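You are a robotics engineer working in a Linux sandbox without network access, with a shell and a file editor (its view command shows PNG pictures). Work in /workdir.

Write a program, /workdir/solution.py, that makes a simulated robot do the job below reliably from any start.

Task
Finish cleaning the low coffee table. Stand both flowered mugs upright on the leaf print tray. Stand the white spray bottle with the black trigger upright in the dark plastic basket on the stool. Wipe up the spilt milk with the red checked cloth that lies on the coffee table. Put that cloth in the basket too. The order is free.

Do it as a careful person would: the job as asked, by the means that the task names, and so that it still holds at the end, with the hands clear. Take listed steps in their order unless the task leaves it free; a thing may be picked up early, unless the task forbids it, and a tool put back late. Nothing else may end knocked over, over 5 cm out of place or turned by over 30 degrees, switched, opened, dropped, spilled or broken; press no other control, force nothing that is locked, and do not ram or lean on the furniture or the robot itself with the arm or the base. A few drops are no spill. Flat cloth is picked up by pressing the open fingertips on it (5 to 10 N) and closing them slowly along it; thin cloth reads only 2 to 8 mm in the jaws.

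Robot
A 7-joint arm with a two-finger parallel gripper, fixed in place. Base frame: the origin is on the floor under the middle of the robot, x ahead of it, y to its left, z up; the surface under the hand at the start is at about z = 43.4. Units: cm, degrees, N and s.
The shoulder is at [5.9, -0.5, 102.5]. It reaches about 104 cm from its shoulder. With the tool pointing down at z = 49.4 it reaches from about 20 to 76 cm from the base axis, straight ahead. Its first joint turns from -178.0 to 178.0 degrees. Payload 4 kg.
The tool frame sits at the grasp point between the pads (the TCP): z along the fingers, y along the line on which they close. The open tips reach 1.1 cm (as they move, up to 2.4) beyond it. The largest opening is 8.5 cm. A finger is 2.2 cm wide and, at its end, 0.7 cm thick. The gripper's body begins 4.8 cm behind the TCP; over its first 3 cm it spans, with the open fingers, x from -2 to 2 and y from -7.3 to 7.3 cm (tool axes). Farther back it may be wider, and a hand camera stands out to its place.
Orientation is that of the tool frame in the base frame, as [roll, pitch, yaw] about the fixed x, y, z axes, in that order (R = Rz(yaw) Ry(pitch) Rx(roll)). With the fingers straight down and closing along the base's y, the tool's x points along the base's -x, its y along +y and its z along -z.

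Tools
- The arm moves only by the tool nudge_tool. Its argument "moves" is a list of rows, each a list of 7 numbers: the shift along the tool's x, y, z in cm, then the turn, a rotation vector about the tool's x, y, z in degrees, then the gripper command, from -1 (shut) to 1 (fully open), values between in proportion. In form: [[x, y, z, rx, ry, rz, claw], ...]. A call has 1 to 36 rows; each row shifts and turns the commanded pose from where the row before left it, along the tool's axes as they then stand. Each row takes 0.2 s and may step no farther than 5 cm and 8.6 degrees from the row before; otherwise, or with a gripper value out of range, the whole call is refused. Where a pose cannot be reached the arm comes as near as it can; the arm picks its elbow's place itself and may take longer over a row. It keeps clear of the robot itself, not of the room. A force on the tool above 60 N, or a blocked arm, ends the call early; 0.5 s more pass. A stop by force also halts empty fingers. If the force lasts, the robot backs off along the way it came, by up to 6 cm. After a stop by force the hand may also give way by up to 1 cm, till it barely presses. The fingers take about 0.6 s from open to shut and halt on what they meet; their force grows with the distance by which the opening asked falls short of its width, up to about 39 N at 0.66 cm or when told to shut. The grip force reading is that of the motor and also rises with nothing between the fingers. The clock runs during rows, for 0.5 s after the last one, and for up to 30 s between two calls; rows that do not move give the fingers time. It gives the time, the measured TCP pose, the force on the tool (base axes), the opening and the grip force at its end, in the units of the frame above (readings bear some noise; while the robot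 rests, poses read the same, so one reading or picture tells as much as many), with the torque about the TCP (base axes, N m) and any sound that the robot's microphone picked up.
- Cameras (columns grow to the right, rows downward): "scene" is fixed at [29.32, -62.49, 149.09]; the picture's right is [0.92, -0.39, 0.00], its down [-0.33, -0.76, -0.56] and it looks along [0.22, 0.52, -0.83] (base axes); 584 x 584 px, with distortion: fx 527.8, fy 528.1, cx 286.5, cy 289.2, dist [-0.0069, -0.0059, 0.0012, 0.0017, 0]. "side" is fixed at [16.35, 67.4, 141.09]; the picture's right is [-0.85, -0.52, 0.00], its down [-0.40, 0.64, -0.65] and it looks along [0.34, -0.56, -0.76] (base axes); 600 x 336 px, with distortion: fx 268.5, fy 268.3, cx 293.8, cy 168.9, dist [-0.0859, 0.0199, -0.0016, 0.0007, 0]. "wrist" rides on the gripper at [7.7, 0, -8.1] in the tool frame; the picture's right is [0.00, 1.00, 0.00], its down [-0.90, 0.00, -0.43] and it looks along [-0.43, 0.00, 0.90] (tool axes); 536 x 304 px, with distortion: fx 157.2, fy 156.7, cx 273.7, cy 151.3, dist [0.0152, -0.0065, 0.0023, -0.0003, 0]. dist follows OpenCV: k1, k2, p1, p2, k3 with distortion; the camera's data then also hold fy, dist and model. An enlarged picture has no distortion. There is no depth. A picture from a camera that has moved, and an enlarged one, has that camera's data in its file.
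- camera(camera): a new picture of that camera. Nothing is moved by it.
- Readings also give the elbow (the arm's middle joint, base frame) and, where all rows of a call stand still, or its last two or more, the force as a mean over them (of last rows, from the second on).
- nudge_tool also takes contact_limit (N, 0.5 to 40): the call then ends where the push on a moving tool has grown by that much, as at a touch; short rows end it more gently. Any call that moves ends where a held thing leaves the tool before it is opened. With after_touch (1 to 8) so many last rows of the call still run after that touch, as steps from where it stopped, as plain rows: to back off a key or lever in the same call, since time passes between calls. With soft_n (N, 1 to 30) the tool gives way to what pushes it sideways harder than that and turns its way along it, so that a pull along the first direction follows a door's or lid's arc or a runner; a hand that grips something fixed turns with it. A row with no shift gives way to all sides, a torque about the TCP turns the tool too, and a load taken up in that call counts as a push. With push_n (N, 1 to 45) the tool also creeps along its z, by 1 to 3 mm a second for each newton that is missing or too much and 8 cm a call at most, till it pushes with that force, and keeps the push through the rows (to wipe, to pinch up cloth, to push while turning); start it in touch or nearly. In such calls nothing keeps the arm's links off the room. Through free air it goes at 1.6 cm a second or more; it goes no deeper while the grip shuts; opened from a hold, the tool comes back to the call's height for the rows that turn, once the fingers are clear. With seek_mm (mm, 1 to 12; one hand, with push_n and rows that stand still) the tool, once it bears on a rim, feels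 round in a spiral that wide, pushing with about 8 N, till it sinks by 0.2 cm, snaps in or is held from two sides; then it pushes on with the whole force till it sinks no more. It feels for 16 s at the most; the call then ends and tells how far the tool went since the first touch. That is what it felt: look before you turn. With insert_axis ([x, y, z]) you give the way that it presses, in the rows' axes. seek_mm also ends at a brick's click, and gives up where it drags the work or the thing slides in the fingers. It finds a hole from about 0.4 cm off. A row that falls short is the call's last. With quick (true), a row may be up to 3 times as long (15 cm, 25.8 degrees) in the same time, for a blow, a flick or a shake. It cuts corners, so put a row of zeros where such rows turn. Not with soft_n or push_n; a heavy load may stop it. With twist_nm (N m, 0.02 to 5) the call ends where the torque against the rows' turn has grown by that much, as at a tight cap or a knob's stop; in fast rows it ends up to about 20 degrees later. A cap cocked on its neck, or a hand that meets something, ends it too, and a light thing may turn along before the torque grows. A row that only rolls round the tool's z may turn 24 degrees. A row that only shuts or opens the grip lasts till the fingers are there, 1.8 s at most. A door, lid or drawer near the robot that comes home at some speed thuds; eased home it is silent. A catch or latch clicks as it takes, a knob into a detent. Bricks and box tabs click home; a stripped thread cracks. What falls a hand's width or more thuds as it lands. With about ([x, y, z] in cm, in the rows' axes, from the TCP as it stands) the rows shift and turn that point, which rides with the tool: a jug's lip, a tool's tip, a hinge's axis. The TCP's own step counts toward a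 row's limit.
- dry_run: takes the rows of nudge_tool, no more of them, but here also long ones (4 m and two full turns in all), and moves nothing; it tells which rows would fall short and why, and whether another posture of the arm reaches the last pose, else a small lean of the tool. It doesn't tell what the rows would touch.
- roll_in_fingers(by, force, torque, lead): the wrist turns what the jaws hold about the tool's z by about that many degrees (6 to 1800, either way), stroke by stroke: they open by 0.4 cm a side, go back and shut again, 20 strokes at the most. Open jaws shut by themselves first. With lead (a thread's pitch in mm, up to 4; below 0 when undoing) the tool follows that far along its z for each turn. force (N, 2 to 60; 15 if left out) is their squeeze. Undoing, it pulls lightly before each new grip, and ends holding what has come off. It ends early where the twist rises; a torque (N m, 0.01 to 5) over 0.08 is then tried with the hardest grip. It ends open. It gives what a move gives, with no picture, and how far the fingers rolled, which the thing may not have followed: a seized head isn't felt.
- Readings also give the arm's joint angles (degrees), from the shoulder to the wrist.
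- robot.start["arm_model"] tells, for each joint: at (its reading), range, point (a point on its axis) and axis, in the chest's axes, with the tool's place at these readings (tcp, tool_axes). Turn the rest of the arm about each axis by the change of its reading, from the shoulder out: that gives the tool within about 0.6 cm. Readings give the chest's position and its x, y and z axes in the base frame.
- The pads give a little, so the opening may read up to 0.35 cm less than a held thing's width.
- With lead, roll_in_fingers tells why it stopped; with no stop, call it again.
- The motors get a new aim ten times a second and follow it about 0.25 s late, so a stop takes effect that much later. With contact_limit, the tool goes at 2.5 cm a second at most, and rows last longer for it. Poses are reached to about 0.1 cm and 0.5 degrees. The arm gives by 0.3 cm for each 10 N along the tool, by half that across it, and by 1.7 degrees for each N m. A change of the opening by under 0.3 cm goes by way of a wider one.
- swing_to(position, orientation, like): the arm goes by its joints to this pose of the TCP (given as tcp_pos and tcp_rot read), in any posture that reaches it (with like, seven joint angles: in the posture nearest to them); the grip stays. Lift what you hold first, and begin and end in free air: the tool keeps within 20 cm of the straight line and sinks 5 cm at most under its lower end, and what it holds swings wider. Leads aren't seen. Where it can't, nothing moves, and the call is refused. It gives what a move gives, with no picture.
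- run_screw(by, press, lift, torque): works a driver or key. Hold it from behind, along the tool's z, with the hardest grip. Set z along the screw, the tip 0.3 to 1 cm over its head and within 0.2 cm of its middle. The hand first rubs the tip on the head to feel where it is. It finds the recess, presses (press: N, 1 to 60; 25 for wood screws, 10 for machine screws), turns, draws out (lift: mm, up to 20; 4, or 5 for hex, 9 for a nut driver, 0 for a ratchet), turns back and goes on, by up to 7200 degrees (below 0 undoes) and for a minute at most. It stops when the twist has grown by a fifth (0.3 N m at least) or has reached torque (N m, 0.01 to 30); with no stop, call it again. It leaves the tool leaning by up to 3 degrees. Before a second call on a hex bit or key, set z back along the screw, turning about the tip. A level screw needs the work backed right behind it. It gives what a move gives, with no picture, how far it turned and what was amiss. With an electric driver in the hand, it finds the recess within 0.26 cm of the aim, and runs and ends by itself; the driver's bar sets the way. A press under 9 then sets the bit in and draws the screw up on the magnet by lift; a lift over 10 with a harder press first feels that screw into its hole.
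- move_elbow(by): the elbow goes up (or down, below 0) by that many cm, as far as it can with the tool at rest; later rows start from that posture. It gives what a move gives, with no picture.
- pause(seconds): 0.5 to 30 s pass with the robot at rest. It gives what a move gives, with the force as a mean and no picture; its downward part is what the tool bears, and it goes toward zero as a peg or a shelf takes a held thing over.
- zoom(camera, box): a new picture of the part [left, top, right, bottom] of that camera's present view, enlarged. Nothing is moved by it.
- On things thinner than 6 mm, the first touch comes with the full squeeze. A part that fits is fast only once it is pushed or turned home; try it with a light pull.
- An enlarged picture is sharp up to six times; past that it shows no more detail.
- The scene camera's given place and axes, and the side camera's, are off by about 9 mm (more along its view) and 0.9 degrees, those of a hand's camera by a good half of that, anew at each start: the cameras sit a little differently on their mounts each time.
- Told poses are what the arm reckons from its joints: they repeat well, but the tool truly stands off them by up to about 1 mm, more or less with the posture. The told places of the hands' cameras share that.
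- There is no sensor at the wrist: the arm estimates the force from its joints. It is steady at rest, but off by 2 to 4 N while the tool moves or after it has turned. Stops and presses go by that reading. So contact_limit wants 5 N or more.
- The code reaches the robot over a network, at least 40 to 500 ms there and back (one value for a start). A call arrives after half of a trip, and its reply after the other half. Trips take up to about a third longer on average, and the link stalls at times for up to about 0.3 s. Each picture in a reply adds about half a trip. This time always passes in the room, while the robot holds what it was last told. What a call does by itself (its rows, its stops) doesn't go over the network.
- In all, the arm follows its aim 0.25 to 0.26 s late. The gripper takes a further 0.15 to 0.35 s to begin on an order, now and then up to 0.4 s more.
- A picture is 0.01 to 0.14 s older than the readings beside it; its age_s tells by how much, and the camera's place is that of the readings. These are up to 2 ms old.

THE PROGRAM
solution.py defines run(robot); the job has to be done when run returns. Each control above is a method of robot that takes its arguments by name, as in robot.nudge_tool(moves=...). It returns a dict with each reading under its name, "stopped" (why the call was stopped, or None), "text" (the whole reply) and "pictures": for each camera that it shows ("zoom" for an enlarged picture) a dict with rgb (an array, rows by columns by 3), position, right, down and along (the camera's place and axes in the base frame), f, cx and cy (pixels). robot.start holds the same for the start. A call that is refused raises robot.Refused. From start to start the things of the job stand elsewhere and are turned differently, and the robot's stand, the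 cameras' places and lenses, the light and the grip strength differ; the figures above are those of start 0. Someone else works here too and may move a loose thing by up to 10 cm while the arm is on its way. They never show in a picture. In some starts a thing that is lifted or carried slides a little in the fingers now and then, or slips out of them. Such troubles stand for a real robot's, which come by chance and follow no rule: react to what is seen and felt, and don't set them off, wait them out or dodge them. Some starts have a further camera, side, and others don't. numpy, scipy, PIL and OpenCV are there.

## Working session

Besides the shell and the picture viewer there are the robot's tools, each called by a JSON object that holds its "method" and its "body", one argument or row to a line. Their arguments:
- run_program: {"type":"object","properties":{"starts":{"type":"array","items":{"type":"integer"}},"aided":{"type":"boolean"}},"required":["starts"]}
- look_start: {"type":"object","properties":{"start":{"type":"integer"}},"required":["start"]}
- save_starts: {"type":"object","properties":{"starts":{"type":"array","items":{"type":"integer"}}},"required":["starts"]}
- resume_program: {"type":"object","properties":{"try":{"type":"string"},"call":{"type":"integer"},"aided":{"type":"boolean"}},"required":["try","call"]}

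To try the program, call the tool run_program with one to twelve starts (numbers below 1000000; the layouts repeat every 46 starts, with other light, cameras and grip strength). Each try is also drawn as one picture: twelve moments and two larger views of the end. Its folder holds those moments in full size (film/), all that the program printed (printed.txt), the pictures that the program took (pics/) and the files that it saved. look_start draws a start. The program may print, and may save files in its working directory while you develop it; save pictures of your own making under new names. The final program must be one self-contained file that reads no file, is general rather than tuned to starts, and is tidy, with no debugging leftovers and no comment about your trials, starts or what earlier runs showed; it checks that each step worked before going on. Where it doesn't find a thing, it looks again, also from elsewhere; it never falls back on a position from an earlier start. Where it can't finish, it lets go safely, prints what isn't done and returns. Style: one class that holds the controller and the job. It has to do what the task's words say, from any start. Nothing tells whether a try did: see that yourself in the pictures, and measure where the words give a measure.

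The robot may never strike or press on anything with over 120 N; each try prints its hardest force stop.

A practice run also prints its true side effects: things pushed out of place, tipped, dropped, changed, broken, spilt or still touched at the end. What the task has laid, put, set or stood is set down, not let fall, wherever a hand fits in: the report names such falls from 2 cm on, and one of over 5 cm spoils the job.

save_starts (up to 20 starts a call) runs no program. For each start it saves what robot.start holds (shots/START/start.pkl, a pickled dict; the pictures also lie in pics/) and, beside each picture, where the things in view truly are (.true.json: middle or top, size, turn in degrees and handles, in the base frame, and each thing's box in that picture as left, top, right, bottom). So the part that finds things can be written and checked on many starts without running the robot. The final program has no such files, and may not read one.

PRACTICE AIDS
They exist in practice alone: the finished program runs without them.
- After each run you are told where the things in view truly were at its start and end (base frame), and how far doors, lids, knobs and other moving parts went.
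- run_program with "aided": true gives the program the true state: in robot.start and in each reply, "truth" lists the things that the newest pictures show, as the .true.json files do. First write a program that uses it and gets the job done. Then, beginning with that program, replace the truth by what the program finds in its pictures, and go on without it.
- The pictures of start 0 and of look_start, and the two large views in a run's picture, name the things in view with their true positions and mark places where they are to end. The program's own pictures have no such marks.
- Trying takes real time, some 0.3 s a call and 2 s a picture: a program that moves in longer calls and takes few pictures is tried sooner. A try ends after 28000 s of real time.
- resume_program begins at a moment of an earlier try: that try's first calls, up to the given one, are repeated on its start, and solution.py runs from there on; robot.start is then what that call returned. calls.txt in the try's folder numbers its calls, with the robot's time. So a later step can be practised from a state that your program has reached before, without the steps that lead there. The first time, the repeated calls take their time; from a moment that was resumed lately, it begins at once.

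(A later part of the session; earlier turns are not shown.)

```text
go t 37.0 [52.99, -8.09, 75.5] [180.0, -12.1, -9.6] F [1.8, -0.6, -0.4] w 8.52 0.1 j [-6.4, 41.1, 5.2, 113.6, -14.7, 13.7, 14.2] stop None [] 
zoom wrist [183, 23, 363, 203] (306, 536, 3) 267.3 268.9 218.4 None
go t 39.5 [46.75, 19.62, 80.83] [179.7, -14.7, 25.2] F [2.8, -1.1, 0.1] w 8.52 0.1 j [30.2, 31.7, 5.9, 119.4, -10.8, 14.6, 9.7] stop None [] 
go t 41.5 [21.01, 27.33, 80.9] [179.9, -8.1, 61.6] F [4.9, -0.3, 0.8] w 8.52 0.0 j [62.8, 23.0, 2.2, 137.8, -4.2, 11.2, 4.8] stop None [] 
zoom wrist [202, 72, 344, 214] (306, 536, 3) 338.8 269.3 171.3 None
go t 43.1 [24.47, 42.82, 80.53] [180.0, -11.9, 66.5] F [2.1, -2.7, -0.7] w 8.52 0.0 j [68.9, 33.8, 3.3, 114.0, -5.3, 20.4, 4.9] stop None [] 
zoom wrist [176, 16, 370, 211] (306, 536, 3) 246.9 268.9 212.6 None
go t 45.7 [0.5, 66.56, 80.58] [179.9, -12.2, 94.9] F [1.1, -0.4, 0.9] w 8.52 0.1 j [95.0, 53.2, 0.8, 69.2, -0.8, 45.4, 0.8] stop None [] 
zoom wrist [177, 17, 370, 209] (306, 536, 3) 250.5 268.1 214.3 None

start 5: the program ran to its end; ended at 50 s after 31 calls; force stops 0; side effects: none; picture: runs/006_start5/film.png
truly, at the start (base frame, cm): flowered mug middle [79.4, 24.6, 47.7], turned -53.0 degrees; leaf print tray top [51.1, -1.6, 43.7], turned -122.0 degrees; flowered mug middle [48.7, 31.8, 47.7], turned 114.0 degrees; spray bottle middle [18.6, 32.7, 52.0], turned 135.0 degrees; plastic basket top [5.3, 65.0, 45.3], turned -39.0 degrees; checked cloth middle [33.4, 41.0, 43.6], its own corners [[52.4, 41.2, 43.5], [34.0, 59.4, 43.5], [15.5, 40.9, 43.6], [33.6, 22.9, 43.5]], 100% lying open; plastic basket middle [5.3, 65.0, 50.7], turned -39.0 degrees; leaf print tray middle [51.1, -1.6, 44.2], turned -122.0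 degrees; black spray nozzle middle [22.8, 28.5, 64.0], turned to 90.0 degrees (shut 0.0, open 90.0); black spray trigger middle [22.0, 29.4, 60.6], turned to -0.0 degrees (shut 0.0, open 22.0)
truly, at the end (base frame, cm): flowered mug middle [79.4, 24.6, 47.7], turned -53.0 degrees; leaf print tray top [51.1, -1.6, 43.7], turned -122.0 degrees; flowered mug middle [48.7, 31.8, 47.7], turned 114.0 degrees; spray bottle middle [18.6, 32.7, 52.0], turned 135.0 degrees; plastic basket top [5.3, 65.0, 45.3], turned -39.0 degrees; checked cloth middle [33.4, 41.0, 43.6], its own corners [[52.4, 41.2, 43.5], [34.0, 59.4, 43.5], [15.5, 40.9, 43.6], [33.6, 22.9, 43.5]], 100% lying open; plastic basket middle [5.3, 65.0, 50.7], turned -39.0 degrees; spray head middle [19.1, 32.2, 54.6], turned 135.0 degrees; black spray nozzle middle [22.8, 28.5, 64.0], turned to 90.0 degrees (shut 0.0, open 90.0); black spray trigger middle [22.0, 29.4, 60.6], turned to -0.0 degrees (shut 0.0, open 22.0)
truly, parts that move: black spray nozzle turns from 0 (shut) to 90 (open) degrees: 90 at the start, 90 to 90 on the way, 90 at the end; black spray trigger turns from 0 (shut) to 22 (open) degrees: -0 at the start, -0 to -0 on the way, -0 at the end
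1.0, -1.6] w 8.53 0.2 j [41.9, 29.1, 9.0, 94.3, -7.1, 42.2, 5.6] stop None [] 
go t 13.5 [61.04, -0.03, 92.07] [-179.9, -15.4, 0.1] F [3.5, -0.2, -1.9] w 8.53 0.0 j [12.3, 29.7, 18.9, 94.7, -15.2, 42.4, 13.1] stop None [] 
go t 16.2 [50.45, -32.41, 92.19] [179.8, -15.0, -36.2] F [4.0, -0.8, -1.3] w 8.53 0.0 j [-17.1, 30.9, 28.9, 94.4, -22.0, 44.6, 18.2] stop None [] 
go t 19.4 [23.14, -52.25, 91.98] [179.9, -15.0, -71.7] F [3.0, -1.7, -1.6] w 8.53 0.0 j [-47.4, 32.7, 37.9, 94.8, -29.6, 46.4, 24.8] stop None [] 
go t 23.7 [57.56, -14.44, 92.07] [180.0, -15.0, -15.5] F [4.7, -0.6, -1.4] w 8.53 0.0 j [-0.1, 28.6, 23.1, 97.2, -17.6, 42.2, 15.4] stop None [] 
go t 27.2 [45.31, 34.18, 71.47] [-180.0, -12.1, -45.0] F [3.8, -2.5, -1.2] w 8.53 0.1 j [69.8, 58.8, 37.4, 92.0, -30.6, 40.3, -68.6] stop None [] 
zoom wrist [218, 57, 329, 168] (306, 536, 3) 432.5 268.4 260.0 None
go t 30.8 [44.73, 26.8, 71.43] [180.0, -12.1, 34.2] F [4.0, -0.8, -1.2] w 8.53 0.0 j [34.7, 46.5, 0.2, 114.8, -0.7, 6.7, 0.3] stop None [] 
zoom wrist [218, 58, 329, 169] (306, 536, 3) 432.5 268.4 257.4 None
go t 33.6 [51.99, 24.68, 71.51] [-179.6, -12.0, 114.7] F [1.0, -1.2, -1.1] w 8.53 0.1 j [0.2, 60.9, -36.9, 89.3, 31.0, 41.1, 69.5] stop None [] 
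zoom wrist [218, 57, 329, 168] (306, 536, 3) 432.5 268.4 260.0 None
go t 37.0 [72.66, 24.18, 71.57] [-179.8, -12.5, 19.8] F [4.6, -2.1, -1.3] w 8.53 0.1 j [17.4, 66.1, -5.6, 58.7, 6.9, 42.9, -3.9] stop None [] 
zoom wrist [202, 42, 345, 185] (306, 536, 3) 336.1 268.3 234.1 None
go t 39.8 [45.23, -1.41, 75.61] [-179.9, -11.7, -1.9] F [4.3, -1.9, -2.5] w 8.53 0.1 j [-3.2, 36.5, -1.0, 128.8, 6.8, 3.1, -6.2] stop None [] 
zoom wrist [184, 22, 363, 202] (306, 536, 3) 267.3 268.1 220.0 None
go t 41.9 [43.68, 24.9, 80.78] [179.7, -14.9, 33.2] F [3.9, -2.0, -1.6] w 8.53 0.0 j [31.5, 31.8, -2.8, 119.6, 8.2, 13.9, -8.3] stop None [] 
go t 43.8 [16.97, 28.27, 81.01] [179.9, -8.0, 69.0] F [3.6, -1.0, -1.1] w 8.53 0.1 j [63.8, 22.5, -6.1, 138.8, 12.9, 11.1, -12.8] stop None [] 
zoom wrist [197, 36, 348, 186] (306, 536, 3) 320.3 270.2 235.4 None
go t 46.2 [30.13, 36.25, 80.49] [-179.8, -12.0, 56.4] F [4.3, -0.6, -0.8] w 8.53 0.0 j [51.4, 31.9, -6.2, 119.5, 10.4, 17.0, -9.6] stop None [] 
zoom wrist [177, 16, 371, 211] (306, 536, 3) 246.9 267.3 212.6 None
go t 49.4 [5.49, 59.21, 80.44] [180.0, -11.7, 90.4] F [3.0, -1.1, -1.2] w 8.53 0.0 j [83.3, 46.1, -12.1, 87.3, 14.9, 36.3, -11.6] stop None [] 
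zoom wrist [176, 16, 369, 209] (306, 536, 3) 249.3 269.7 214.8 None

start 9: the program ran to its end; ended at 46 s after 30 calls; force stops 0; side effects: none; picture: runs/006_start9/film.png
truly, at the start (base frame, cm): flowered mug middle [54.7, 38.3, 47.7], turned 98.0 degrees; leaf print tray top [76.2, 23.2, 43.7], turned 95.0 degrees; flowered mug middle [49.3, 13.9, 47.7], turned 7.0 degrees; spray bottle middle [81.3, -10.0, 52.0], turned -90.0 degrees; plastic basket top [62.2, -40.1, 45.3], turned -89.0 degrees; checked cloth middle [57.2, -5.1, 43.5], its own corners [[43.7, 8.5, 43.5], [43.4, -17.5, 43.5], [69.7, -18.2, 43.5], [69.7, 7.5, 44.9]], 100% lying open; plastic basket middle [62.2, -40.1, 50.7], turned -89.0 degrees
truly, at the end (base frame, cm): flowered mug middle [54.7, 38.3, 47.7], turned 98.0 degrees; leaf print tray top [76.2, 23.2, 43.7], turned 95.0 degrees; flowered mug middle [49.3, 13.9, 47.7], turned 7.0 degrees; spray bottle middle [81.3, -10.0, 52.0], turned -90.0 degrees; plastic basket top [62.2, -40.1, 45.3], turned -89.0 degrees; checked cloth middle [57.2, -5.1, 43.5], its own corners [[43.7, 8.5, 43.5], [43.4, -17.5, 43.5], [69.7, -18.2, 43.5], [69.7, 7.5, 44.9]], 100% lying open; plastic basket middle [62.2, -40.1, 50.7], turned -89.0 degrees; spray head middle [81.3, -9.2, 54.6], turned -90.0 degrees; black spray nozzle middle [81.3, -4.1, 64.0], turned to 90.0 degrees (shut 0.0, open 90.0); black spray trigger middle [81.3, -5.2, 60.6], turned to -0.0 degrees (shut 0.0, open 22.0)
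truly, parts that move: black spray nozzle turns from 0 (shut) to 90 (open) degrees: 90 at the start, 90 to 90 on the way, 90 at the end; black spray trigger turns from 0 (shut) to 22 (open) degrees: -0 at the start, -0 to -0 on the way, -0 at the end
2.6, 1.2] w 8.53 0.1 j [72.2, 29.5, 0.4, 93.6, -0.2, 41.9, 0.4] stop None [] 
go t 11.0 [50.47, 32.24, 91.86] [-179.2, -15.0, 35.6] F [-1.1, -0.7, 0.7] w 8.53 0.1 j [40.7, 29.4, 8.1, 94.2, -7.7, 41.8, 6.6] stop None [] 
go t 13.6 [61.0, 0.04, 92.24] [179.9, -15.3, 0.2] F [-0.7, -2.3, 3.0] w 8.53 0.0 j [12.3, 29.5, 18.5, 94.5, -14.4, 42.6, 12.3] stop None [] 
go t 16.2 [50.34, -32.34, 92.01] [180.0, -15.0, -36.0] F [-0.3, -1.7, 1.7] w 8.53 0.0 j [-17.5, 30.8, 28.5, 94.8, -22.2, 44.2, 18.9] stop None [] 
go t 18.8 [23.04, -52.25, 92.2] [-179.7, -15.0, -72.3] F [1.0, -1.3, -0.1] w 8.53 0.0 j [-47.8, 32.4, 37.6, 94.8, -29.4, 46.6, 24.4] stop None [] 
go t 22.8 [61.63, -14.7, 91.8] [179.4, -14.6, -14.9] F [-0.4, -1.4, 1.3] w 8.53 0.1 j [-0.5, 33.6, 22.5, 88.7, -17.3, 46.2, 13.5] stop None [] 
go t 26.4 [50.49, 40.31, 71.47] [-179.9, -12.6, -43.0] F [0.3, -2.0, 1.4] w 8.53 0.1 j [66.8, 65.3, 38.1, 73.0, -28.1, 51.2, -72.9] stop None [] 
zoom wrist [217, 58, 328, 169] (306, 536, 3) 432.5 271.1 257.4 None
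go t 29.4 [50.25, 32.87, 71.46] [-179.5, -12.0, 36.5] F [0.0, -1.9, 3.1] w 8.53 0.0 j [37.1, 51.2, 1.5, 98.5, -5.5, 18.4, 5.3] stop None [] 
zoom wrist [218, 57, 330, 168] (306, 536, 3) 432.5 267.0 260.0 None
go t 32.2 [57.65, 31.03, 71.47] [-180.0, -12.1, 116.3] F [-0.4, -0.7, 0.6] w 8.53 0.0 j [10.9, 65.1, -29.3, 70.5, 18.9, 49.5, 79.4] stop None [] 
zoom wrist [217, 57, 328, 168] (306, 536, 3) 432.5 271.1 260.0 None
go t 35.6 [41.8, 11.86, 71.45] [-179.9, -12.1, 18.2] F [-1.2, -1.2, 1.3] w 8.53 0.0 j [15.5, 43.5, -3.4, 132.4, -15.0, -8.2, 15.6] stop None [] 
zoom wrist [201, 41, 346, 185] (306, 536, 3) 333.8 268.3 234.6 None
go t 38.0 [70.63, 21.54, 75.32] [180.0, -11.7, 18.4] F [-2.0, -3.0, 1.0] w 8.53 0.1 j [24.1, 59.6, 12.3, 66.4, -15.3, 43.7, 9.6] stop None [] 
zoom wrist [183, 22, 364, 203] (306, 536, 3) 265.8 268.1 218.8 None
go t 40.4 [75.54, -9.22, 80.6] [-179.8, -12.2, -7.6] F [-1.4, -1.4, 1.7] w 8.53 0.1 j [-1.0, 57.9, 15.9, 59.6, -17.5, 52.2, 10.0] stop None [] 
zoom wrist [199, 39, 349, 189] (306, 536, 3) 320.5 267.3 229.4 None
go t 42.7 [51.32, -4.49, 80.48] [179.5, -12.0, -5.4] F [-1.3, -1.1, 1.5] w 8.53 0.0 j [3.2, 33.3, 12.1, 116.4, -18.9, 19.8, 18.0] stop None [] 
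zoom wrist [175, 15, 369, 210] (306, 536, 3) 246.7 270.5 214.2 None
go t 46.2 [57.45, -36.74, 80.32] [-179.6, -11.9, -35.4] F [-0.3, -1.4, 2.5] w 8.53 0.0 j [-25.2, 50.3, 19.9, 78.8, -23.6, 42.8, 17.3] stop None [] 
zoom wrist [177, 16, 371, 210] (306, 536, 3) 248.1 267.3 213.7 None

start 12: the program ran to its end; ended at 43 s after 29 calls; force stops 0; side effects: none; picture: runs/006_start12/film.png
truly, at the start (base frame, cm): flowered mug middle [52.7, 66.4, 47.7], turned 113.0 degrees; leaf print tray top [75.6, 41.7, 43.7], turned 100.0 degrees; flowered mug middle [43.0, 32.4, 47.7], turned 23.0 degrees; spray bottle middle [85.8, 5.0, 52.0], turned -90.0 degrees; plastic basket top [68.5, -28.5, 45.3], turned 9.0 degrees; checked cloth middle [62.2, 9.8, 43.5], its own corners [[48.8, 23.5, 43.5], [48.4, -2.5, 43.5], [74.7, -3.3, 43.5], [75.1, 22.8, 43.5]], 100% lying open; plastic basket middle [68.5, -28.5, 50.7], turned 9.0 degrees
truly, at the end (base frame, cm): flowered mug middle [52.7, 66.4, 47.7], turned 113.0 degrees; leaf print tray top [75.6, 41.7, 43.7], turned 100.0 degrees; flowered mug middle [43.0, 32.4, 47.7], turned 23.0 degrees; spray bottle middle [85.8, 5.0, 52.0], turned -90.0 degrees; plastic basket top [68.5, -28.5, 45.3], turned 9.0 degrees; checked cloth middle [62.2, 9.8, 43.5], its own corners [[48.8, 23.5, 43.5], [48.4, -2.5, 43.5], [74.7, -3.3, 43.5], [75.1, 22.8, 43.5]], 100% lying open; plastic basket middle [68.5, -28.5, 50.7], turned 9.0 degrees; spray head middle [85.8, 5.8, 54.6], turned -90.0 degrees
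truly, parts that move: black spray nozzle turns from 0 (shut) to 90 (open) degrees: 90 at the start, 90 to 90 on the way, 90 at the end; black spray trigger turns from 0 (shut) to 22 (open) degrees: -0 at the start, -0 to -0 on the way, -0 at the end
9, -3.4, 1.3] w 8.5 0.0 j [-71.7, 29.5, 0.6, 93.6, -0.4, 42.0, 0.3] stop None [] 
go t 8.4 [23.01, -52.32, 92.0] [180.0, -14.9, -71.7] F [0.3, -3.4, 1.1] w 8.5 0.1 j [-71.9, 29.5, 0.4, 93.6, -0.4, 42.0, 0.9] stop None [] 
go t 10.9 [50.5, -32.34, 91.92] [179.5, -15.0, -36.2] F [-1.3, -3.8, 2.2] w 8.5 0.0 j [-40.6, 29.9, -7.2, 93.6, 6.7, 41.9, -5.8] stop None [] 
go t 13.5 [60.87, -0.04, 92.18] [179.7, -15.1, 0.1] F [-1.7, -4.7, 2.4] w 8.5 0.1 j [-11.6, 30.5, -17.5, 93.5, 14.4, 42.7, -11.8] stop None [] 
go t 16.0 [50.42, 32.37, 92.25] [179.9, -15.3, 36.2] F [-1.5, -4.2, 2.5] w 8.5 0.1 j [18.6, 32.0, -26.6, 93.2, 21.5, 43.9, -17.3] stop None [] 
go t 18.6 [22.94, 52.35, 92.15] [-179.8, -15.0, 71.7] F [-2.0, -3.7, 2.0] w 8.5 0.0 j [49.4, 34.3, -35.3, 92.6, 28.6, 46.2, -23.3] stop None [] 
go t 22.4 [36.73, 35.38, 71.36] [-179.7, -11.6, -37.9] F [-1.7, -4.0, 1.1] w 8.5 0.1 j [61.2, 50.0, 7.2, 102.7, 12.8, 28.7, -105.7] stop None [] 
zoom wrist [219, 56, 331, 168] (306, 536, 3) 428.5 264.4 260.5 None
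go t 25.2 [36.86, 27.76, 71.62] [179.8, -12.1, 42.3] F [-2.9, -2.8, 2.8] w 8.5 0.2 j [44.1, 43.9, 3.0, 125.4, 54.7, -2.3, -54.7] stop None [] 
zoom wrist [218, 58, 328, 168] (306, 536, 3) 436.4 269.7 259.6 None
go t 28.0 [44.29, 26.55, 71.44] [-179.7, -12.0, 121.9] F [-0.7, -2.2, -0.3] w 8.5 0.0 j [-7.8, 70.9, -62.0, 100.8, 64.3, 51.3, 43.6] stop None [] 
zoom wrist [219, 57, 330, 168] (306, 536, 3) 432.5 265.7 260.0 None
go t 31.4 [50.27, 59.87, 71.55] [180.0, -12.3, 53.4] F [-2.1, -3.5, 1.3] w 8.5 0.1 j [40.0, 78.3, -47.0, 44.5, 53.9, 59.7, -21.4] stop None [] 
zoom wrist [200, 42, 344, 186] (306, 536, 3) 333.8 271.3 232.5 None
go t 34.5 [70.55, 38.82, 75.59] [179.9, -12.3, 30.8] F [-2.1, -3.5, 2.6] w 8.5 0.1 j [19.1, 75.7, -45.5, 40.4, 49.6, 63.8, -18.2] stop None [] 
zoom wrist [184, 24, 363, 203] (306, 536, 3) 268.7 268.1 217.9 None
go t 37.1 [80.02, 4.71, 80.6] [179.8, -11.7, 3.9] F [-1.8, -3.0, 2.3] w 8.5 0.0 j [-9.0, 70.7, -45.6, 42.4, 47.3, 67.2, -17.7] stop None [] 
zoom wrist [198, 37, 349, 188] (306, 536, 3) 318.2 268.2 231.8 None
go t 39.9 [56.56, 8.75, 80.42] [179.8, -12.1, 10.0] F [-2.7, -4.4, 0.9] w 8.5 0.1 j [-18.0, 46.9, -44.0, 103.8, 55.4, 38.8, -46.7] stop None [] 
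zoom wrist [175, 16, 370, 211] (306, 536, 3) 246.9 269.7 212.6 None
go t 43.2 [63.03, -26.05, 80.38] [-179.8, -11.7, -24.6] F [-1.0, -5.0, 0.4] w 8.5 0.1 j [-45.0, 56.1, -40.1, 78.2, 44.9, 49.2, -30.4] stop None [] 
zoom wrist [176, 14, 371, 209] (306, 536, 3) 246.7 268.1 215.7 None

start 15: the program ran to its end; ended at 50 s after 30 calls; force stops 0; side effects: none; picture: runs/006_start15/film.png
truly, at the start (base frame, cm): flowered mug middle [1.2, -77.1, 47.7], turned -101.0 degrees; leaf print tray top [19.2, -51.3, 43.7], turned -139.0 degrees; flowered mug middle [50.0, -64.0, 47.7], turned -149.0 degrees; spray bottle middle [31.3, -22.5, 52.0], turned 45.0 degrees; plastic basket top [76.6, 3.2, 45.3], turned 25.0 degrees; checked cloth middle [55.2, -26.7, 43.5], its own corners [[55.0, -45.8, 43.5], [73.6, -27.6, 43.5], [55.6, -8.5, 43.5], [36.9, -26.7, 43.5]], 100% lying open; plastic basket middle [76.6, 3.2, 50.7], turned 25.0 degrees; spray head middle [30.7, -23.0, 54.6], turned 45.0 degrees; black spray nozzle middle [27.1, -26.7, 64.0], turned to 90.0 degrees (shut 0.0, open 90.0); black spray trigger middle [27.9, -25.9, 60.6], turned to -0.0 degrees (shut 0.0, open 22.0)
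truly, at the end (base frame, cm): flowered mug middle [1.2, -77.1, 47.7], turned -101.0 degrees; leaf print tray top [19.2, -51.3, 43.7], turned -139.0 degrees; flowered mug middle [50.0, -64.0, 47.7], turned -149.0 degrees; spray bottle middle [31.3, -22.5, 52.0], turned 45.0 degrees; plastic basket top [76.6, 3.2, 45.3], turned 25.0 degrees; checked cloth middle [55.2, -26.7, 43.5], its own corners [[55.0, -45.8, 43.5], [73.6, -27.6, 43.5], [55.6, -8.5, 43.5], [36.9, -26.7, 43.5]], 100% lying open; plastic basket middle [76.6, 3.2, 50.7], turned 25.0 degrees
truly, parts that move: black spray nozzle turns from 0 (shut) to 90 (open) degrees: 90 at the start, 90 to 90 on the way, 90 at the end; black spray trigger turns from 0 (shut) to 22 (open) degrees: -0 at the start, -0 to -0 on the way, -0 at the end
] w 8.51 0.0 j [-71.9, 29.4, 0.4, 93.9, -0.4, 41.7, 0.5] stop None [] 
go t 11.0 [50.53, -32.41, 92.03] [-179.9, -14.8, -36.1] F [-2.3, -1.2, -0.8] w 8.51 0.1 j [-41.5, 30.1, -7.9, 93.1, 6.1, 42.4, -4.9] stop None [] 
go t 13.6 [60.98, 0.04, 91.99] [179.6, -15.1, 0.0] F [0.0, -3.0, 1.1] w 8.51 0.1 j [-11.1, 30.7, -17.0, 93.4, 14.4, 42.6, -12.0] stop None [] 
go t 16.1 [50.47, 32.33, 92.14] [-179.7, -14.9, 36.0] F [2.0, -3.3, -1.3] w 8.51 0.1 j [18.2, 32.3, -27.1, 92.9, 21.4, 44.3, -17.3] stop None [] 
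go t 18.7 [23.04, 52.28, 92.03] [179.8, -15.0, 72.1] F [0.7, -3.8, 1.2] w 8.51 0.1 j [50.4, 33.9, -33.7, 92.9, 27.9, 45.6, -22.5] stop None [] 
go t 23.7 [67.93, -9.35, 91.74] [-179.7, -14.8, -8.6] F [0.3, -2.5, -0.6] w 8.51 0.1 j [-16.0, 39.7, -12.8, 76.4, 10.7, 50.2, -7.3] stop None [] 
go t 29.0 [7.58, -70.48, 71.39] [179.8, -12.0, -173.3] F [-0.5, -2.1, 0.5] w 8.51 0.1 j [-76.3, 77.0, 29.0, 35.2, -17.3, 70.6, -84.0] stop None [] 
zoom wrist [195, 53, 307, 165] (306, 536, 3) 429.2 329.6 268.9 None
go t 32.5 [1.95, -69.33, 71.42] [-179.7, -12.0, -93.3] F [0.9, -1.3, -0.7] w 8.51 0.1 j [-92.3, 64.3, 2.8, 62.8, -4.3, 40.9, 2.9] stop None [] 
zoom wrist [218, 57, 330, 169] (306, 536, 3) 428.9 267.0 257.8 None
go t 36.1 [-3.78, -69.88, 71.6] [179.7, -12.1, -13.4] F [0.4, -3.1, -1.5] w 8.51 0.1 j [-108.8, 77.1, -21.9, 35.0, 9.8, 68.9, 86.7] stop None [] 
zoom wrist [239, 54, 350, 165] (306, 536, 3) 432.9 210.9 268.5 None
go t 39.6 [48.16, -58.33, 71.36] [179.6, -11.8, -53.9] F [0.7, -2.5, 0.3] w 8.51 0.1 j [-53.8, 67.9, 0.8, 54.1, -0.4, 46.2, 0.3] stop None [] 
zoom wrist [199, 40, 345, 185] (306, 536, 3) 331.4 271.4 235.1 None
go t 42.2 [17.66, -45.49, 75.38] [-179.5, -12.0, -75.6] F [-0.4, -1.9, -1.4] w 8.51 0.0 j [-75.9, 40.9, 0.3, 114.7, -3.8, 12.4, 4.2] stop None [] 
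zoom wrist [184, 22, 364, 203] (306, 536, 3) 265.8 267.3 218.8 None
go t 44.4 [29.66, -20.87, 80.93] [179.8, -8.0, -42.0] F [-0.7, -3.8, 0.7] w 8.51 0.1 j [-41.0, 23.2, 0.5, 136.9, 0.3, 11.9, -0.8] stop None [] 
zoom wrist [200, 51, 347, 198] (306, 536, 3) 327.0 268.1 209.0 None
go t 47.1 [49.98, -23.91, 80.44] [-179.8, -11.8, -28.3] F [-2.9, -2.3, -0.2] w 8.51 0.0 j [-30.9, 37.0, -2.9, 107.0, 3.6, 24.3, -2.6] stop None [] 
zoom wrist [176, 15, 371, 210] (306, 536, 3) 246.7 268.1 214.2 None
go t 49.6 [70.8, 2.99, 80.41] [179.9, -12.0, 2.6] F [-0.6, -3.6, 1.4] w 8.51 0.2 j [-1.0, 51.5, -6.8, 74.0, 8.0, 42.8, -5.4] stop None [] 
zoom wrist [177, 17, 370, 210] (306, 536, 3) 249.3 268.1 213.3 None

start 17: the program ran to its end; ended at 62 s after 31 calls; force stops 0; side effects: none; picture: runs/006_start17/film.png
truly, at the start (base frame, cm): flowered mug middle [86.8, 6.1, 47.7], turned 46.0 degrees; leaf print tray top [54.9, -7.6, 43.7], turned -144.0 degrees; flowered mug middle [59.3, 37.8, 47.7], turned -178.0 degrees; spray bottle middle [25.7, 20.9, 52.0], turned 135.0 degrees; plastic basket top [9.1, 62.9, 45.3], turned 45.0 degrees; checked cloth middle [33.7, 41.0, 43.5], its own corners [[52.8, 40.8, 43.5], [34.7, 59.5, 43.5], [15.6, 41.4, 43.5], [33.7, 22.7, 43.5]], 100% lying open; plastic basket middle [9.1, 62.9, 50.7], turned 45.0 degrees; spray head middle [26.3, 20.4, 54.6], turned 135.0 degrees; black spray nozzle middle [29.9, 16.7, 64.0], turned to 90.0 degrees (shut 0.0, open 90.0); black spray trigger middle [29.1, 17.5, 60.6], turned to -0.0 degrees (shut 0.0, open 22.0)
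truly, at the end (base frame, cm): flowered mug middle [86.8, 6.1, 47.7], turned 46.0 degrees; leaf print tray top [54.9, -7.6, 43.7], turned -144.0 degrees; flowered mug middle [59.3, 37.8, 47.7], turned -178.0 degrees; spray bottle middle [25.7, 20.9, 52.0], turned 135.0 degrees; plastic basket top [9.1, 62.9, 45.3], turned 45.0 degrees; checked cloth middle [33.7, 41.0, 43.5], its own corners [[52.8, 40.8, 43.5], [34.7, 59.5, 43.5], [15.6, 41.4, 43.5], [33.7, 22.7, 43.5]], 100% lying open; plastic basket middle [9.1, 62.9, 50.7], turned 45.0 degrees; spray head middle [26.3, 20.4, 54.6], turned 135.0 degrees
truly, parts that move: black spray nozzle turns from 0 (shut) to 90 (open) degrees: 90 at the start, 90 to 90 on the way, 90 at the end; black spray trigger turns from 0 (shut) to 22 (open) degrees: -0 at the start, -0 to -0 on the way, -0 at the end
 36.0] F [-4.6, 3.8, -0.2] w 8.51 0.0 j [41.7, 29.4, 9.0, 94.2, -7.6, 41.9, 6.6] stop None [] 
go t 15.1 [60.94, -0.04, 92.07] [179.8, -14.9, 0.0] F [-4.0, 3.7, 0.4] w 8.51 0.2 j [12.8, 29.9, 19.3, 94.3, -14.9, 43.1, 12.5] stop None [] 
go t 18.5 [50.5, -32.31, 91.94] [-179.6, -14.8, -36.2] F [-2.2, 3.5, -0.5] w 8.51 0.1 j [-17.7, 31.2, 28.4, 94.3, -22.7, 44.7, 19.0] stop None [] 
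go t 21.9 [23.01, -52.45, 92.14] [-179.9, -15.1, -71.6] F [-2.5, 3.0, 0.4] w 8.51 0.0 j [-48.2, 32.6, 37.3, 94.6, -29.5, 46.5, 25.2] stop None [] 
go t 28.5 [64.42, -17.27, 91.8] [179.7, -15.0, -16.6] F [-3.6, 3.5, 0.5] w 8.51 0.0 j [-2.2, 37.7, 24.5, 81.7, -20.2, 49.4, 14.8] stop None [] 
go t 33.5 [57.16, 42.05, 71.68] [-179.9, -11.9, -45.4] F [-4.1, 2.7, 0.3] w 8.51 0.1 j [58.9, 71.4, 38.1, 54.2, -27.4, 61.8, -76.5] stop None [] 
zoom wrist [219, 58, 329, 168] (306, 536, 3) 436.4 267.0 259.6 None
go t 37.1 [56.37, 34.69, 71.49] [180.0, -11.9, 34.7] F [-2.7, 2.8, -0.4] w 8.51 0.0 j [38.1, 55.9, 6.5, 84.9, -11.2, 27.9, 9.0] stop None [] 
zoom wrist [219, 58, 330, 169] (306, 536, 3) 432.5 265.7 257.4 None
go t 41.5 [63.51, 32.52, 71.32] [-179.8, -11.9, 113.9] F [-1.6, 1.7, 0.5] w 8.51 0.1 j [15.4, 70.5, -22.8, 52.8, 11.1, 59.0, 84.6] stop None [] 
zoom wrist [219, 58, 330, 169] (306, 536, 3) 432.5 265.7 257.4 None
go t 46.0 [79.74, 4.42, 71.49] [-179.7, -11.9, 3.4] F [-3.3, 3.4, -0.7] w 8.51 0.0 j [6.2, 70.6, 8.8, 47.5, -10.9, 50.6, 5.3] stop None [] 
zoom wrist [202, 42, 346, 186] (306, 536, 3) 333.6 267.3 232.4 None
go t 50.2 [49.18, -6.78, 75.3] [-179.8, -12.3, -8.9] F [-3.1, 2.8, 0.7] w 8.51 0.0 j [-7.8, 39.0, 2.1, 121.4, -12.5, 7.5, 12.6] stop None [] 
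zoom wrist [183, 24, 364, 205] (306, 536, 3) 265.7 268.1 215.5 None
go t 53.0 [48.51, 14.54, 80.92] [179.6, -14.7, 18.9] F [-3.2, 2.7, 0.1] w 8.51 0.1 j [22.3, 31.3, 4.5, 119.9, -8.1, 14.3, 7.7] stop None [] 
go t 55.2 [26.72, 21.93, 80.92] [179.9, -8.2, 46.8] F [-2.6, 1.8, -0.8] w 8.51 0.2 j [47.6, 22.2, 1.5, 139.6, -3.4, 10.0, 3.9] stop None [] 
zoom wrist [202, 73, 344, 215] (306, 536, 3) 338.8 269.3 169.2 None
go t 57.6 [30.4, 36.15, 80.51] [-179.8, -12.0, 55.8] F [-3.5, 2.3, -0.1] w 8.51 0.1 j [56.9, 31.6, 1.7, 119.6, -3.9, 16.8, 3.9] stop None [] 
zoom wrist [177, 16, 371, 211] (306, 536, 3) 246.9 267.3 212.6 None
go t 61.5 [8.73, 56.95, 80.59] [-180.0, -12.1, 87.3] F [-3.4, 2.7, -0.5] w 8.51 0.1 j [85.9, 42.8, -1.9, 92.9, 2.5, 32.1, -1.8] stop None [] 
zoom wrist [178, 17, 370, 209] (306, 536, 3) 250.5 267.3 214.3 None

start 18: the program ran to its end; ended at 51 s after 29 calls; force stops 0; side effects: none; picture: runs/006_start18/film.png
truly, at the start (base frame, cm): flowered mug middle [54.5, 53.0, 47.7], turned -59.0 degrees; leaf print tray top [79.0, 33.4, 43.7], turned -90.0 degrees; flowered mug middle [60.9, 23.7, 47.7], turned 52.0 degrees; spray bottle middle [82.0, 3.4, 52.0], turned -90.0 degrees; plastic basket top [69.3, -32.3, 45.3], turned 161.0 degrees; checked cloth middle [62.1, 4.9, 43.5], its own corners [[48.8, 18.5, 43.5], [48.4, -7.5, 43.5], [74.7, -8.2, 43.5], [74.5, 17.2, 45.8]], 100% lying open; plastic basket middle [69.3, -32.3, 50.7], turned 161.0 degrees; spray head middle [82.0, 4.2, 54.6], turned -90.0 degrees; black spray nozzle middle [82.0, 9.3, 64.0], turned to 90.0 degrees (shut 0.0, open 90.0); black spray trigger middle [82.0, 8.2, 60.6], turned to -0.0 degrees (shut 0.0, open 22.0)
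truly, at the end (base frame, cm): flowered mug middle [54.5, 53.0, 47.7], turned -59.0 degrees; leaf print tray top [79.0, 33.4, 43.7], turned -90.0 degrees; flowered mug middle [60.9, 23.7, 47.7], turned 52.0 degrees; spray bottle middle [82.0, 3.4, 52.0], turned -90.0 degrees; plastic basket top [69.3, -32.3, 45.3], turned 161.0 degrees; checked cloth middle [62.1, 4.9, 43.5], its own corners [[48.8, 18.5, 43.5], [48.4, -7.5, 43.5], [74.7, -8.2, 43.5], [74.5, 17.2, 45.8]], 100% lying open; plastic basket middle [69.3, -32.3, 50.7], turned 161.0 degrees; spray head middle [82.0, 4.2, 54.6], turned -90.0 degrees
truly, parts that move: black spray nozzle turns from 0 (shut) to 90 (open) degrees: 90 at the start, 90 to 90 on the way, 90 at the end; black spray trigger turns from 0 (shut) to 22 (open) degrees: -0 at the start, -0 to -0 on the way, -0 at the end
7, -72.3] F [1.5, 2.5, 1.2] w 8.51 0.1 j [-70.6, 29.6, 2.4, 93.5, -2.1, 42.3, 1.6] stop None [] 
go t 9.0 [23.01, -52.33, 91.98] [-180.0, -15.4, -71.7] F [0.4, 2.9, 2.3] w 8.51 0.1 j [-70.6, 29.3, 2.3, 94.3, -1.9, 41.1, 2.1] stop None [] 
go t 12.2 [50.51, -32.25, 91.91] [179.7, -14.9, -35.9] F [0.8, 2.2, 2.0] w 8.51 0.0 j [-40.9, 29.9, -7.6, 93.5, 6.6, 42.0, -5.5] stop None [] 
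go t 15.5 [61.02, 0.0, 92.11] [-180.0, -14.9, 0.0] F [1.4, 1.8, 2.2] w 8.51 0.0 j [-11.7, 30.9, -17.6, 93.0, 14.1, 43.1, -11.4] stop None [] 
go t 18.7 [50.55, 32.31, 91.98] [179.7, -15.0, 35.9] F [1.4, 3.0, 1.6] w 8.51 0.1 j [18.7, 32.4, -26.6, 93.0, 22.1, 44.1, -18.1] stop None [] 
go t 21.9 [23.02, 52.28, 92.31] [179.9, -15.2, 71.9] F [1.3, 1.9, 2.2] w 8.51 0.0 j [50.2, 33.6, -33.9, 92.9, 27.7, 45.8, -22.6] stop None [] 
go t 27.8 [56.58, 27.21, 71.22] [179.9, -11.5, -57.7] F [0.6, 2.9, 2.1] w 8.51 0.1 j [39.1, 58.5, 8.9, 78.6, 5.7, 43.8, -96.3] stop None [] 
zoom wrist [217, 55, 329, 168] (306, 536, 3) 424.8 269.7 260.9 None
go t 31.4 [54.27, 20.02, 71.47] [179.6, -12.0, 23.1] F [2.2, 3.7, 2.6] w 8.51 0.1 j [13.6, 50.5, -13.7, 104.1, 37.6, 17.5, -33.5] stop None [] 
zoom wrist [218, 57, 329, 169] (306, 536, 3) 428.9 268.4 257.8 None
go t 34.9 [60.94, 16.33, 71.53] [180.0, -12.3, 102.1] F [0.9, 1.6, 1.9] w 8.51 0.0 j [-15.4, 71.7, -54.3, 77.6, 49.1, 54.9, 59.6] stop None [] 
zoom wrist [218, 57, 328, 168] (306, 536, 3) 432.5 269.7 260.0 None
go t 38.1 [49.69, 50.31, 71.34] [179.7, -11.8, 49.0] F [1.9, 1.5, 2.1] w 8.51 0.0 j [35.0, 65.7, -30.2, 69.7, 41.6, 42.7, -26.6] stop None [] 
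zoom wrist [200, 40, 345, 185] (306, 536, 3) 331.4 270.3 235.1 None
go t 41.2 [73.66, 30.99, 75.4] [-179.4, -11.7, 24.5] F [2.1, 3.2, 1.6] w 8.51 0.1 j [15.0, 71.9, -30.9, 43.4, 33.5, 59.0, -13.5] stop None [] 
zoom wrist [184, 22, 365, 203] (306, 536, 3) 265.8 266.5 218.8 None
go t 44.4 [76.11, 3.04, 80.47] [180.0, -12.3, 2.7] F [0.5, 0.7, 3.4] w 8.51 0.1 j [-9.1, 61.1, -28.6, 58.5, 31.0, 54.4, -16.5] stop None [] 
zoom wrist [197, 38, 348, 189] (306, 536, 3) 318.4 270.2 229.9 None
go t 46.8 [56.33, 4.55, 80.55] [179.9, -12.2, 5.1] F [1.7, 2.8, 3.8] w 8.51 0.2 j [-11.7, 40.1, -25.0, 105.9, 35.3, 28.7, -31.2] stop None [] 
zoom wrist [176, 17, 370, 211] (306, 536, 3) 248.1 268.9 212.1 None
go t 50.0 [64.03, -29.68, 80.48] [-179.7, -11.8, -27.1] F [2.5, 2.6, 2.4] w 8.51 0.0 j [-39.1, 54.3, -23.8, 72.3, 26.6, 46.6, -17.3] stop None [] 
zoom wrist [177, 16, 370, 209] (306, 536, 3) 249.3 268.1 214.8 None

start 22: the program ran to its end; ended at 47 s after 30 calls; force stops 0; side effects: none; picture: runs/006_start22/film.png
truly, at the start (base frame, cm): flowered mug middle [8.9, 74.0, 47.7], turned -153.0 degrees; leaf print tray top [46.4, 70.0, 43.7], turned 121.0 degrees; flowered mug middle [31.5, 53.7, 47.7], turned 32.0 degrees; spray bottle middle [64.9, 50.8, 52.0], turned -45.0 degrees; plastic basket top [78.3, 22.0, 45.3], turned -24.0 degrees; checked cloth middle [51.3, 43.9, 43.7], its own corners [[32.3, 44.2, 43.5], [50.4, 25.5, 43.5], [69.3, 43.9, 43.5], [51.2, 61.6, 43.8]], 100% lying open; plastic basket middle [78.3, 22.0, 50.7], turned -24.0 degrees
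truly, at the end (base frame, cm): flowered mug middle [8.9, 74.0, 47.7], turned -153.0 degrees; leaf print tray top [46.4, 70.0, 43.7], turned 121.0 degrees; flowered mug middle [31.5, 53.7, 47.7], turned 32.0 degrees; spray bottle middle [64.9, 50.8, 52.0], turned -45.0 degrees; plastic basket top [78.3, 22.0, 45.3], turned -24.0 degrees; checked cloth middle [51.3, 43.9, 43.7], its own corners [[32.3, 44.2, 43.5], [50.4, 25.5, 43.5], [69.3, 43.9, 43.5], [51.2, 61.6, 43.8]], 100% lying open; plastic basket middle [78.3, 22.0, 50.7], turned -24.0 degrees; spray head middle [64.3, 51.3, 54.6], turned -45.0 degrees; black spray nozzle middle [60.7, 55.0, 64.0], turned to 90.0 degrees (shut 0.0, open 90.0); black spray trigger middle [61.5, 54.2, 60.6], turned to -0.0 degrees (shut 0.0, open 22.0)
truly, parts that move: black spray nozzle turns from 0 (shut) to 90 (open) degrees: 90 at the start, 90 to 90 on the way, 90 at the end; black spray trigger turns from 0 (shut) to 22 (open) degrees: -0 at the start, -0 to -0 on the way, -0 at the end
-0.4, -2.5, 1.2] w 8.53 0.1 j [71.0, 29.5, -1.0, 93.8, 0.1, 41.8, 0.3] stop None [] 
go t 11.7 [50.42, 32.31, 92.08] [180.0, -14.8, 36.0] F [-0.8, -0.9, 0.4] w 8.53 0.0 j [42.3, 29.4, 9.7, 93.9, -7.6, 42.4, 6.5] stop None [] 
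go t 14.2 [60.93, -0.01, 92.15] [-179.7, -15.0, 0.0] F [-0.5, -1.7, 0.2] w 8.53 0.2 j [12.6, 29.8, 19.5, 94.3, -15.7, 43.2, 13.4] stop None [] 
go t 17.5 [50.43, -32.26, 92.13] [-180.0, -15.5, -36.1] F [-0.8, -1.1, 0.1] w 8.53 0.0 j [-16.8, 30.7, 29.3, 95.2, -22.8, 43.8, 19.1] stop None [] 
go t 20.1 [22.89, -52.27, 92.12] [-180.0, -15.1, -72.0] F [-0.9, -1.2, -0.6] w 8.53 0.1 j [-47.3, 32.6, 38.6, 95.0, -30.1, 46.6, 25.2] stop None [] 
go t 25.4 [62.16, -0.44, 91.95] [-179.9, -14.9, -0.7] F [-0.7, -1.8, 0.0] w 8.53 0.0 j [11.0, 31.3, 18.0, 91.7, -14.5, 44.1, 11.8] stop None [] 
go t 29.8 [23.9, 53.94, 71.53] [179.9, -11.7, -14.0] F [-0.2, -1.6, 0.9] w 8.53 0.1 j [94.7, 60.8, 31.7, 80.7, -22.2, 45.3, -75.7] stop None [] 
zoom wrist [216, 56, 328, 167] (306, 536, 3) 432.5 272.4 263.0 None
go t 32.5 [27.4, 47.44, 71.55] [179.7, -12.1, 65.7] F [-0.2, -1.8, 1.5] w 8.53 0.0 j [64.7, 49.1, -1.5, 104.9, 5.9, 14.1, -5.5] stop None [] 
zoom wrist [218, 59, 328, 169] (306, 536, 3) 436.4 269.7 257.0 None
go t 35.6 [34.75, 49.19, 71.4] [-179.8, -12.2, 145.5] F [-0.6, 0.1, 0.7] w 8.53 0.1 j [34.0, 64.9, -37.7, 78.3, 29.9, 47.4, 71.6] stop None [] 
zoom wrist [218, 57, 330, 168] (306, 536, 3) 432.5 267.0 260.0 None
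go t 38.2 [10.22, 69.17, 71.48] [-179.9, -12.0, 86.2] F [-0.4, -1.3, 0.3] w 8.53 0.1 j [82.0, 64.8, -10.0, 63.0, 13.4, 41.2, -8.4] stop None [] 
zoom wrist [202, 42, 346, 186] (306, 536, 3) 333.6 267.3 232.4 None
go t 40.7 [43.51, 64.88, 75.61] [179.8, -12.0, 60.3] F [-0.6, -1.6, 1.0] w 8.53 0.1 j [57.6, 69.5, -7.5, 42.3, 8.4, 56.6, -3.1] stop None [] 
zoom wrist [183, 23, 362, 203] (306, 536, 3) 267.3 269.8 218.4 None
go t 42.8 [60.37, 47.05, 80.47] [-179.9, -12.3, 40.8] F [-1.6, -0.6, 0.1] w 8.53 0.1 j [38.7, 60.4, -5.3, 53.4, 5.5, 54.0, -2.7] stop None [] 
zoom wrist [199, 38, 349, 189] (306, 536, 3) 318.4 267.3 229.9 None
go t 44.5 [47.09, 39.8, 80.54] [179.8, -12.0, 43.7] F [-0.4, -2.2, 0.3] w 8.53 0.0 j [40.9, 43.3, -5.2, 92.2, 7.1, 32.8, -6.3] stop None [] 
zoom wrist [175, 15, 370, 211] (306, 536, 3) 245.5 269.7 213.1 None
go t 47.0 [72.8, 20.43, 80.28] [-179.9, -11.7, 17.0] F [-0.8, -2.2, 0.8] w 8.53 0.1 j [16.2, 57.9, -1.5, 59.2, 1.4, 51.3, -0.6] stop None [] 
zoom wrist [177, 16, 371, 210] (306, 536, 3) 248.1 267.3 213.7 None

start 23: the program ran to its end; ended at 46 s after 30 calls; force stops 0; side effects: none; picture: runs/006_start23/film.png
truly, at the start (base frame, cm): flowered mug middle [51.1, 46.0, 47.7], turned -130.0 degrees; leaf print tray top [71.1, 46.7, 43.7], turned -89.0 degrees; flowered mug middle [48.5, 25.0, 47.7], turned -72.0 degrees; spray bottle middle [76.3, 5.0, 52.0], turned -90.0 degrees; plastic basket top [66.8, -25.7, 45.3], turned 155.0 degrees; checked cloth middle [62.2, 10.5, 44.5], its own corners [[48.6, 23.2, 46.2], [48.7, 0.3, 43.5], [74.3, -2.4, 43.5], [74.0, 21.8, 43.5]], 87% lying open; plastic basket middle [66.8, -25.7, 50.7], turned 155.0 degrees; black spray nozzle middle [76.3, 10.9, 64.0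], turned to 90.0 degrees (shut 0.0, open 90.0); spray head middle [76.3, 5.8, 54.6], turned -90.0 degrees; black spray trigger middle [76.3, 9.8, 60.6], turned to -0.0 degrees (shut 0.0, open 22.0)
truly, at the end (base frame, cm): flowered mug middle [51.1, 46.0, 47.7], turned -130.0 degrees; leaf print tray top [71.1, 46.7, 43.7], turned -89.0 degrees; flowered mug middle [48.5, 25.0, 47.7], turned -72.0 degrees; spray bottle middle [76.3, 5.0, 52.0], turned -90.0 degrees; plastic basket top [66.8, -25.7, 45.3], turned 155.0 degrees; checked cloth middle [62.2, 10.5, 44.5], its own corners [[48.6, 23.2, 46.2], [48.7, 0.3, 43.5], [74.3, -2.4, 43.5], [74.0, 21.8, 43.5]], 87% lying open; plastic basket middle [66.8, -25.7, 50.7], turned 155.0 degrees; spray head middle [76.3, 5.8, 54.6], turned -90.0 degrees; black spray nozzle middle [76.3, 10.9, 64.0], turned to 90.0 degrees (shut 0.0, open 90.0); black spray trigger middle [76.3, 9.8, 60.6], turned to -0.0 degrees (shut 0.0, open 22.0)
truly, parts that move: black spray nozzle turns from 0 (shut) to 90 (open) degrees: 90 at the start, 90 to 90 on the way, 90 at the end; black spray trigger turns from 0 (shut) to 22 (open) degrees: -0 at the start, -0 to -0 on the way, -0 at the end
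15.0, 72.0] F [3.9, 0.3, -1.0] w 8.51 0.1 j [71.4, 29.4, -0.4, 93.8, 0.1, 41.8, 0.1] stop None [] 
go t 11.0 [50.48, 32.35, 92.06] [-179.9, -15.0, 35.8] F [2.8, 0.7, -0.9] w 8.51 0.1 j [42.2, 29.3, 9.5, 94.1, -7.6, 42.1, 6.4] stop None [] 
go t 13.6 [61.1, -0.05, 92.14] [179.9, -15.0, 0.2] F [3.1, 0.0, -2.8] w 8.51 0.0 j [12.9, 30.0, 19.7, 94.1, -15.4, 43.2, 13.2] stop None [] 
go t 16.2 [50.52, -32.22, 92.07] [-179.6, -15.1, -36.1] F [4.6, 1.0, -0.7] w 8.51 0.1 j [-17.1, 30.9, 29.2, 94.8, -23.4, 44.5, 19.6] stop None [] 
go t 18.7 [22.88, -52.4, 92.18] [179.9, -15.3, -72.0] F [4.1, 1.3, -1.2] w 8.51 0.0 j [-47.3, 32.6, 38.6, 94.9, -30.0, 46.4, 25.1] stop None [] 
go t 22.5 [56.03, -14.63, 92.06] [179.6, -14.9, -16.4] F [2.6, -0.7, -0.3] w 8.51 0.1 j [0.5, 27.1, 24.0, 100.0, -17.1, 41.1, 14.8] stop None [] 
go t 25.7 [43.84, 31.35, 71.77] [-179.8, -12.0, -47.1] F [4.3, -0.8, -1.5] w 8.51 0.1 j [69.8, 56.2, 37.2, 98.7, -31.7, 36.3, -67.4] stop None [] 
zoom wrist [219, 57, 329, 167] (306, 536, 3) 436.8 267.0 262.6 None
go t 28.5 [42.89, 23.69, 71.54] [-179.6, -12.2, 32.6] F [2.6, 0.7, 0.3] w 8.51 0.1 j [31.7, 44.9, -0.7, 121.0, 1.7, 1.9, -1.3] stop None [] 
zoom wrist [219, 57, 330, 168] (306, 536, 3) 432.5 265.7 260.0 None
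go t 31.3 [50.21, 21.42, 71.46] [180.0, -11.9, 112.7] F [0.9, 0.9, -0.5] w 8.51 0.1 j [-4.8, 59.5, -38.6, 96.4, 35.6, 37.4, 65.2] stop None [] 
zoom wrist [218, 57, 329, 168] (306, 536, 3) 432.5 268.4 260.0 None
go t 34.1 [48.25, 43.35, 71.41] [180.0, -12.1, 45.6] F [3.2, 0.4, -1.0] w 8.51 0.2 j [41.8, 55.7, -6.5, 86.3, 11.9, 26.5, -9.5] stop None [] 
zoom wrist [201, 41, 346, 185] (306, 536, 3) 333.8 268.3 234.6 None
go t 36.0 [66.36, 43.18, 75.51] [179.9, -12.0, 35.7] F [1.9, -1.0, 0.0] w 8.51 0.1 j [33.1, 68.2, -7.4, 45.5, 8.4, 54.6, -3.5] stop None [] 
zoom wrist [183, 23, 363, 203] (306, 536, 3) 267.3 268.9 218.4 None
go t 39.6 [70.45, 4.76, 80.5] [179.9, -12.0, 4.3] F [4.3, 0.1, -0.1] w 8.51 0.1 j [2.7, 50.9, -2.7, 74.7, 3.3, 42.4, -2.1] stop None [] 
zoom wrist [199, 38, 349, 188] (306, 536, 3) 320.5 267.3 231.3 None
go t 42.0 [56.54, 9.38, 80.53] [-179.8, -12.0, 10.3] F [4.1, 1.2, -0.6] w 8.51 0.1 j [7.7, 38.0, -3.7, 104.5, 4.8, 25.7, -4.2] stop None [] 
zoom wrist [174, 14, 373, 213] (306, 536, 3) 241.8 268.1 211.4 None
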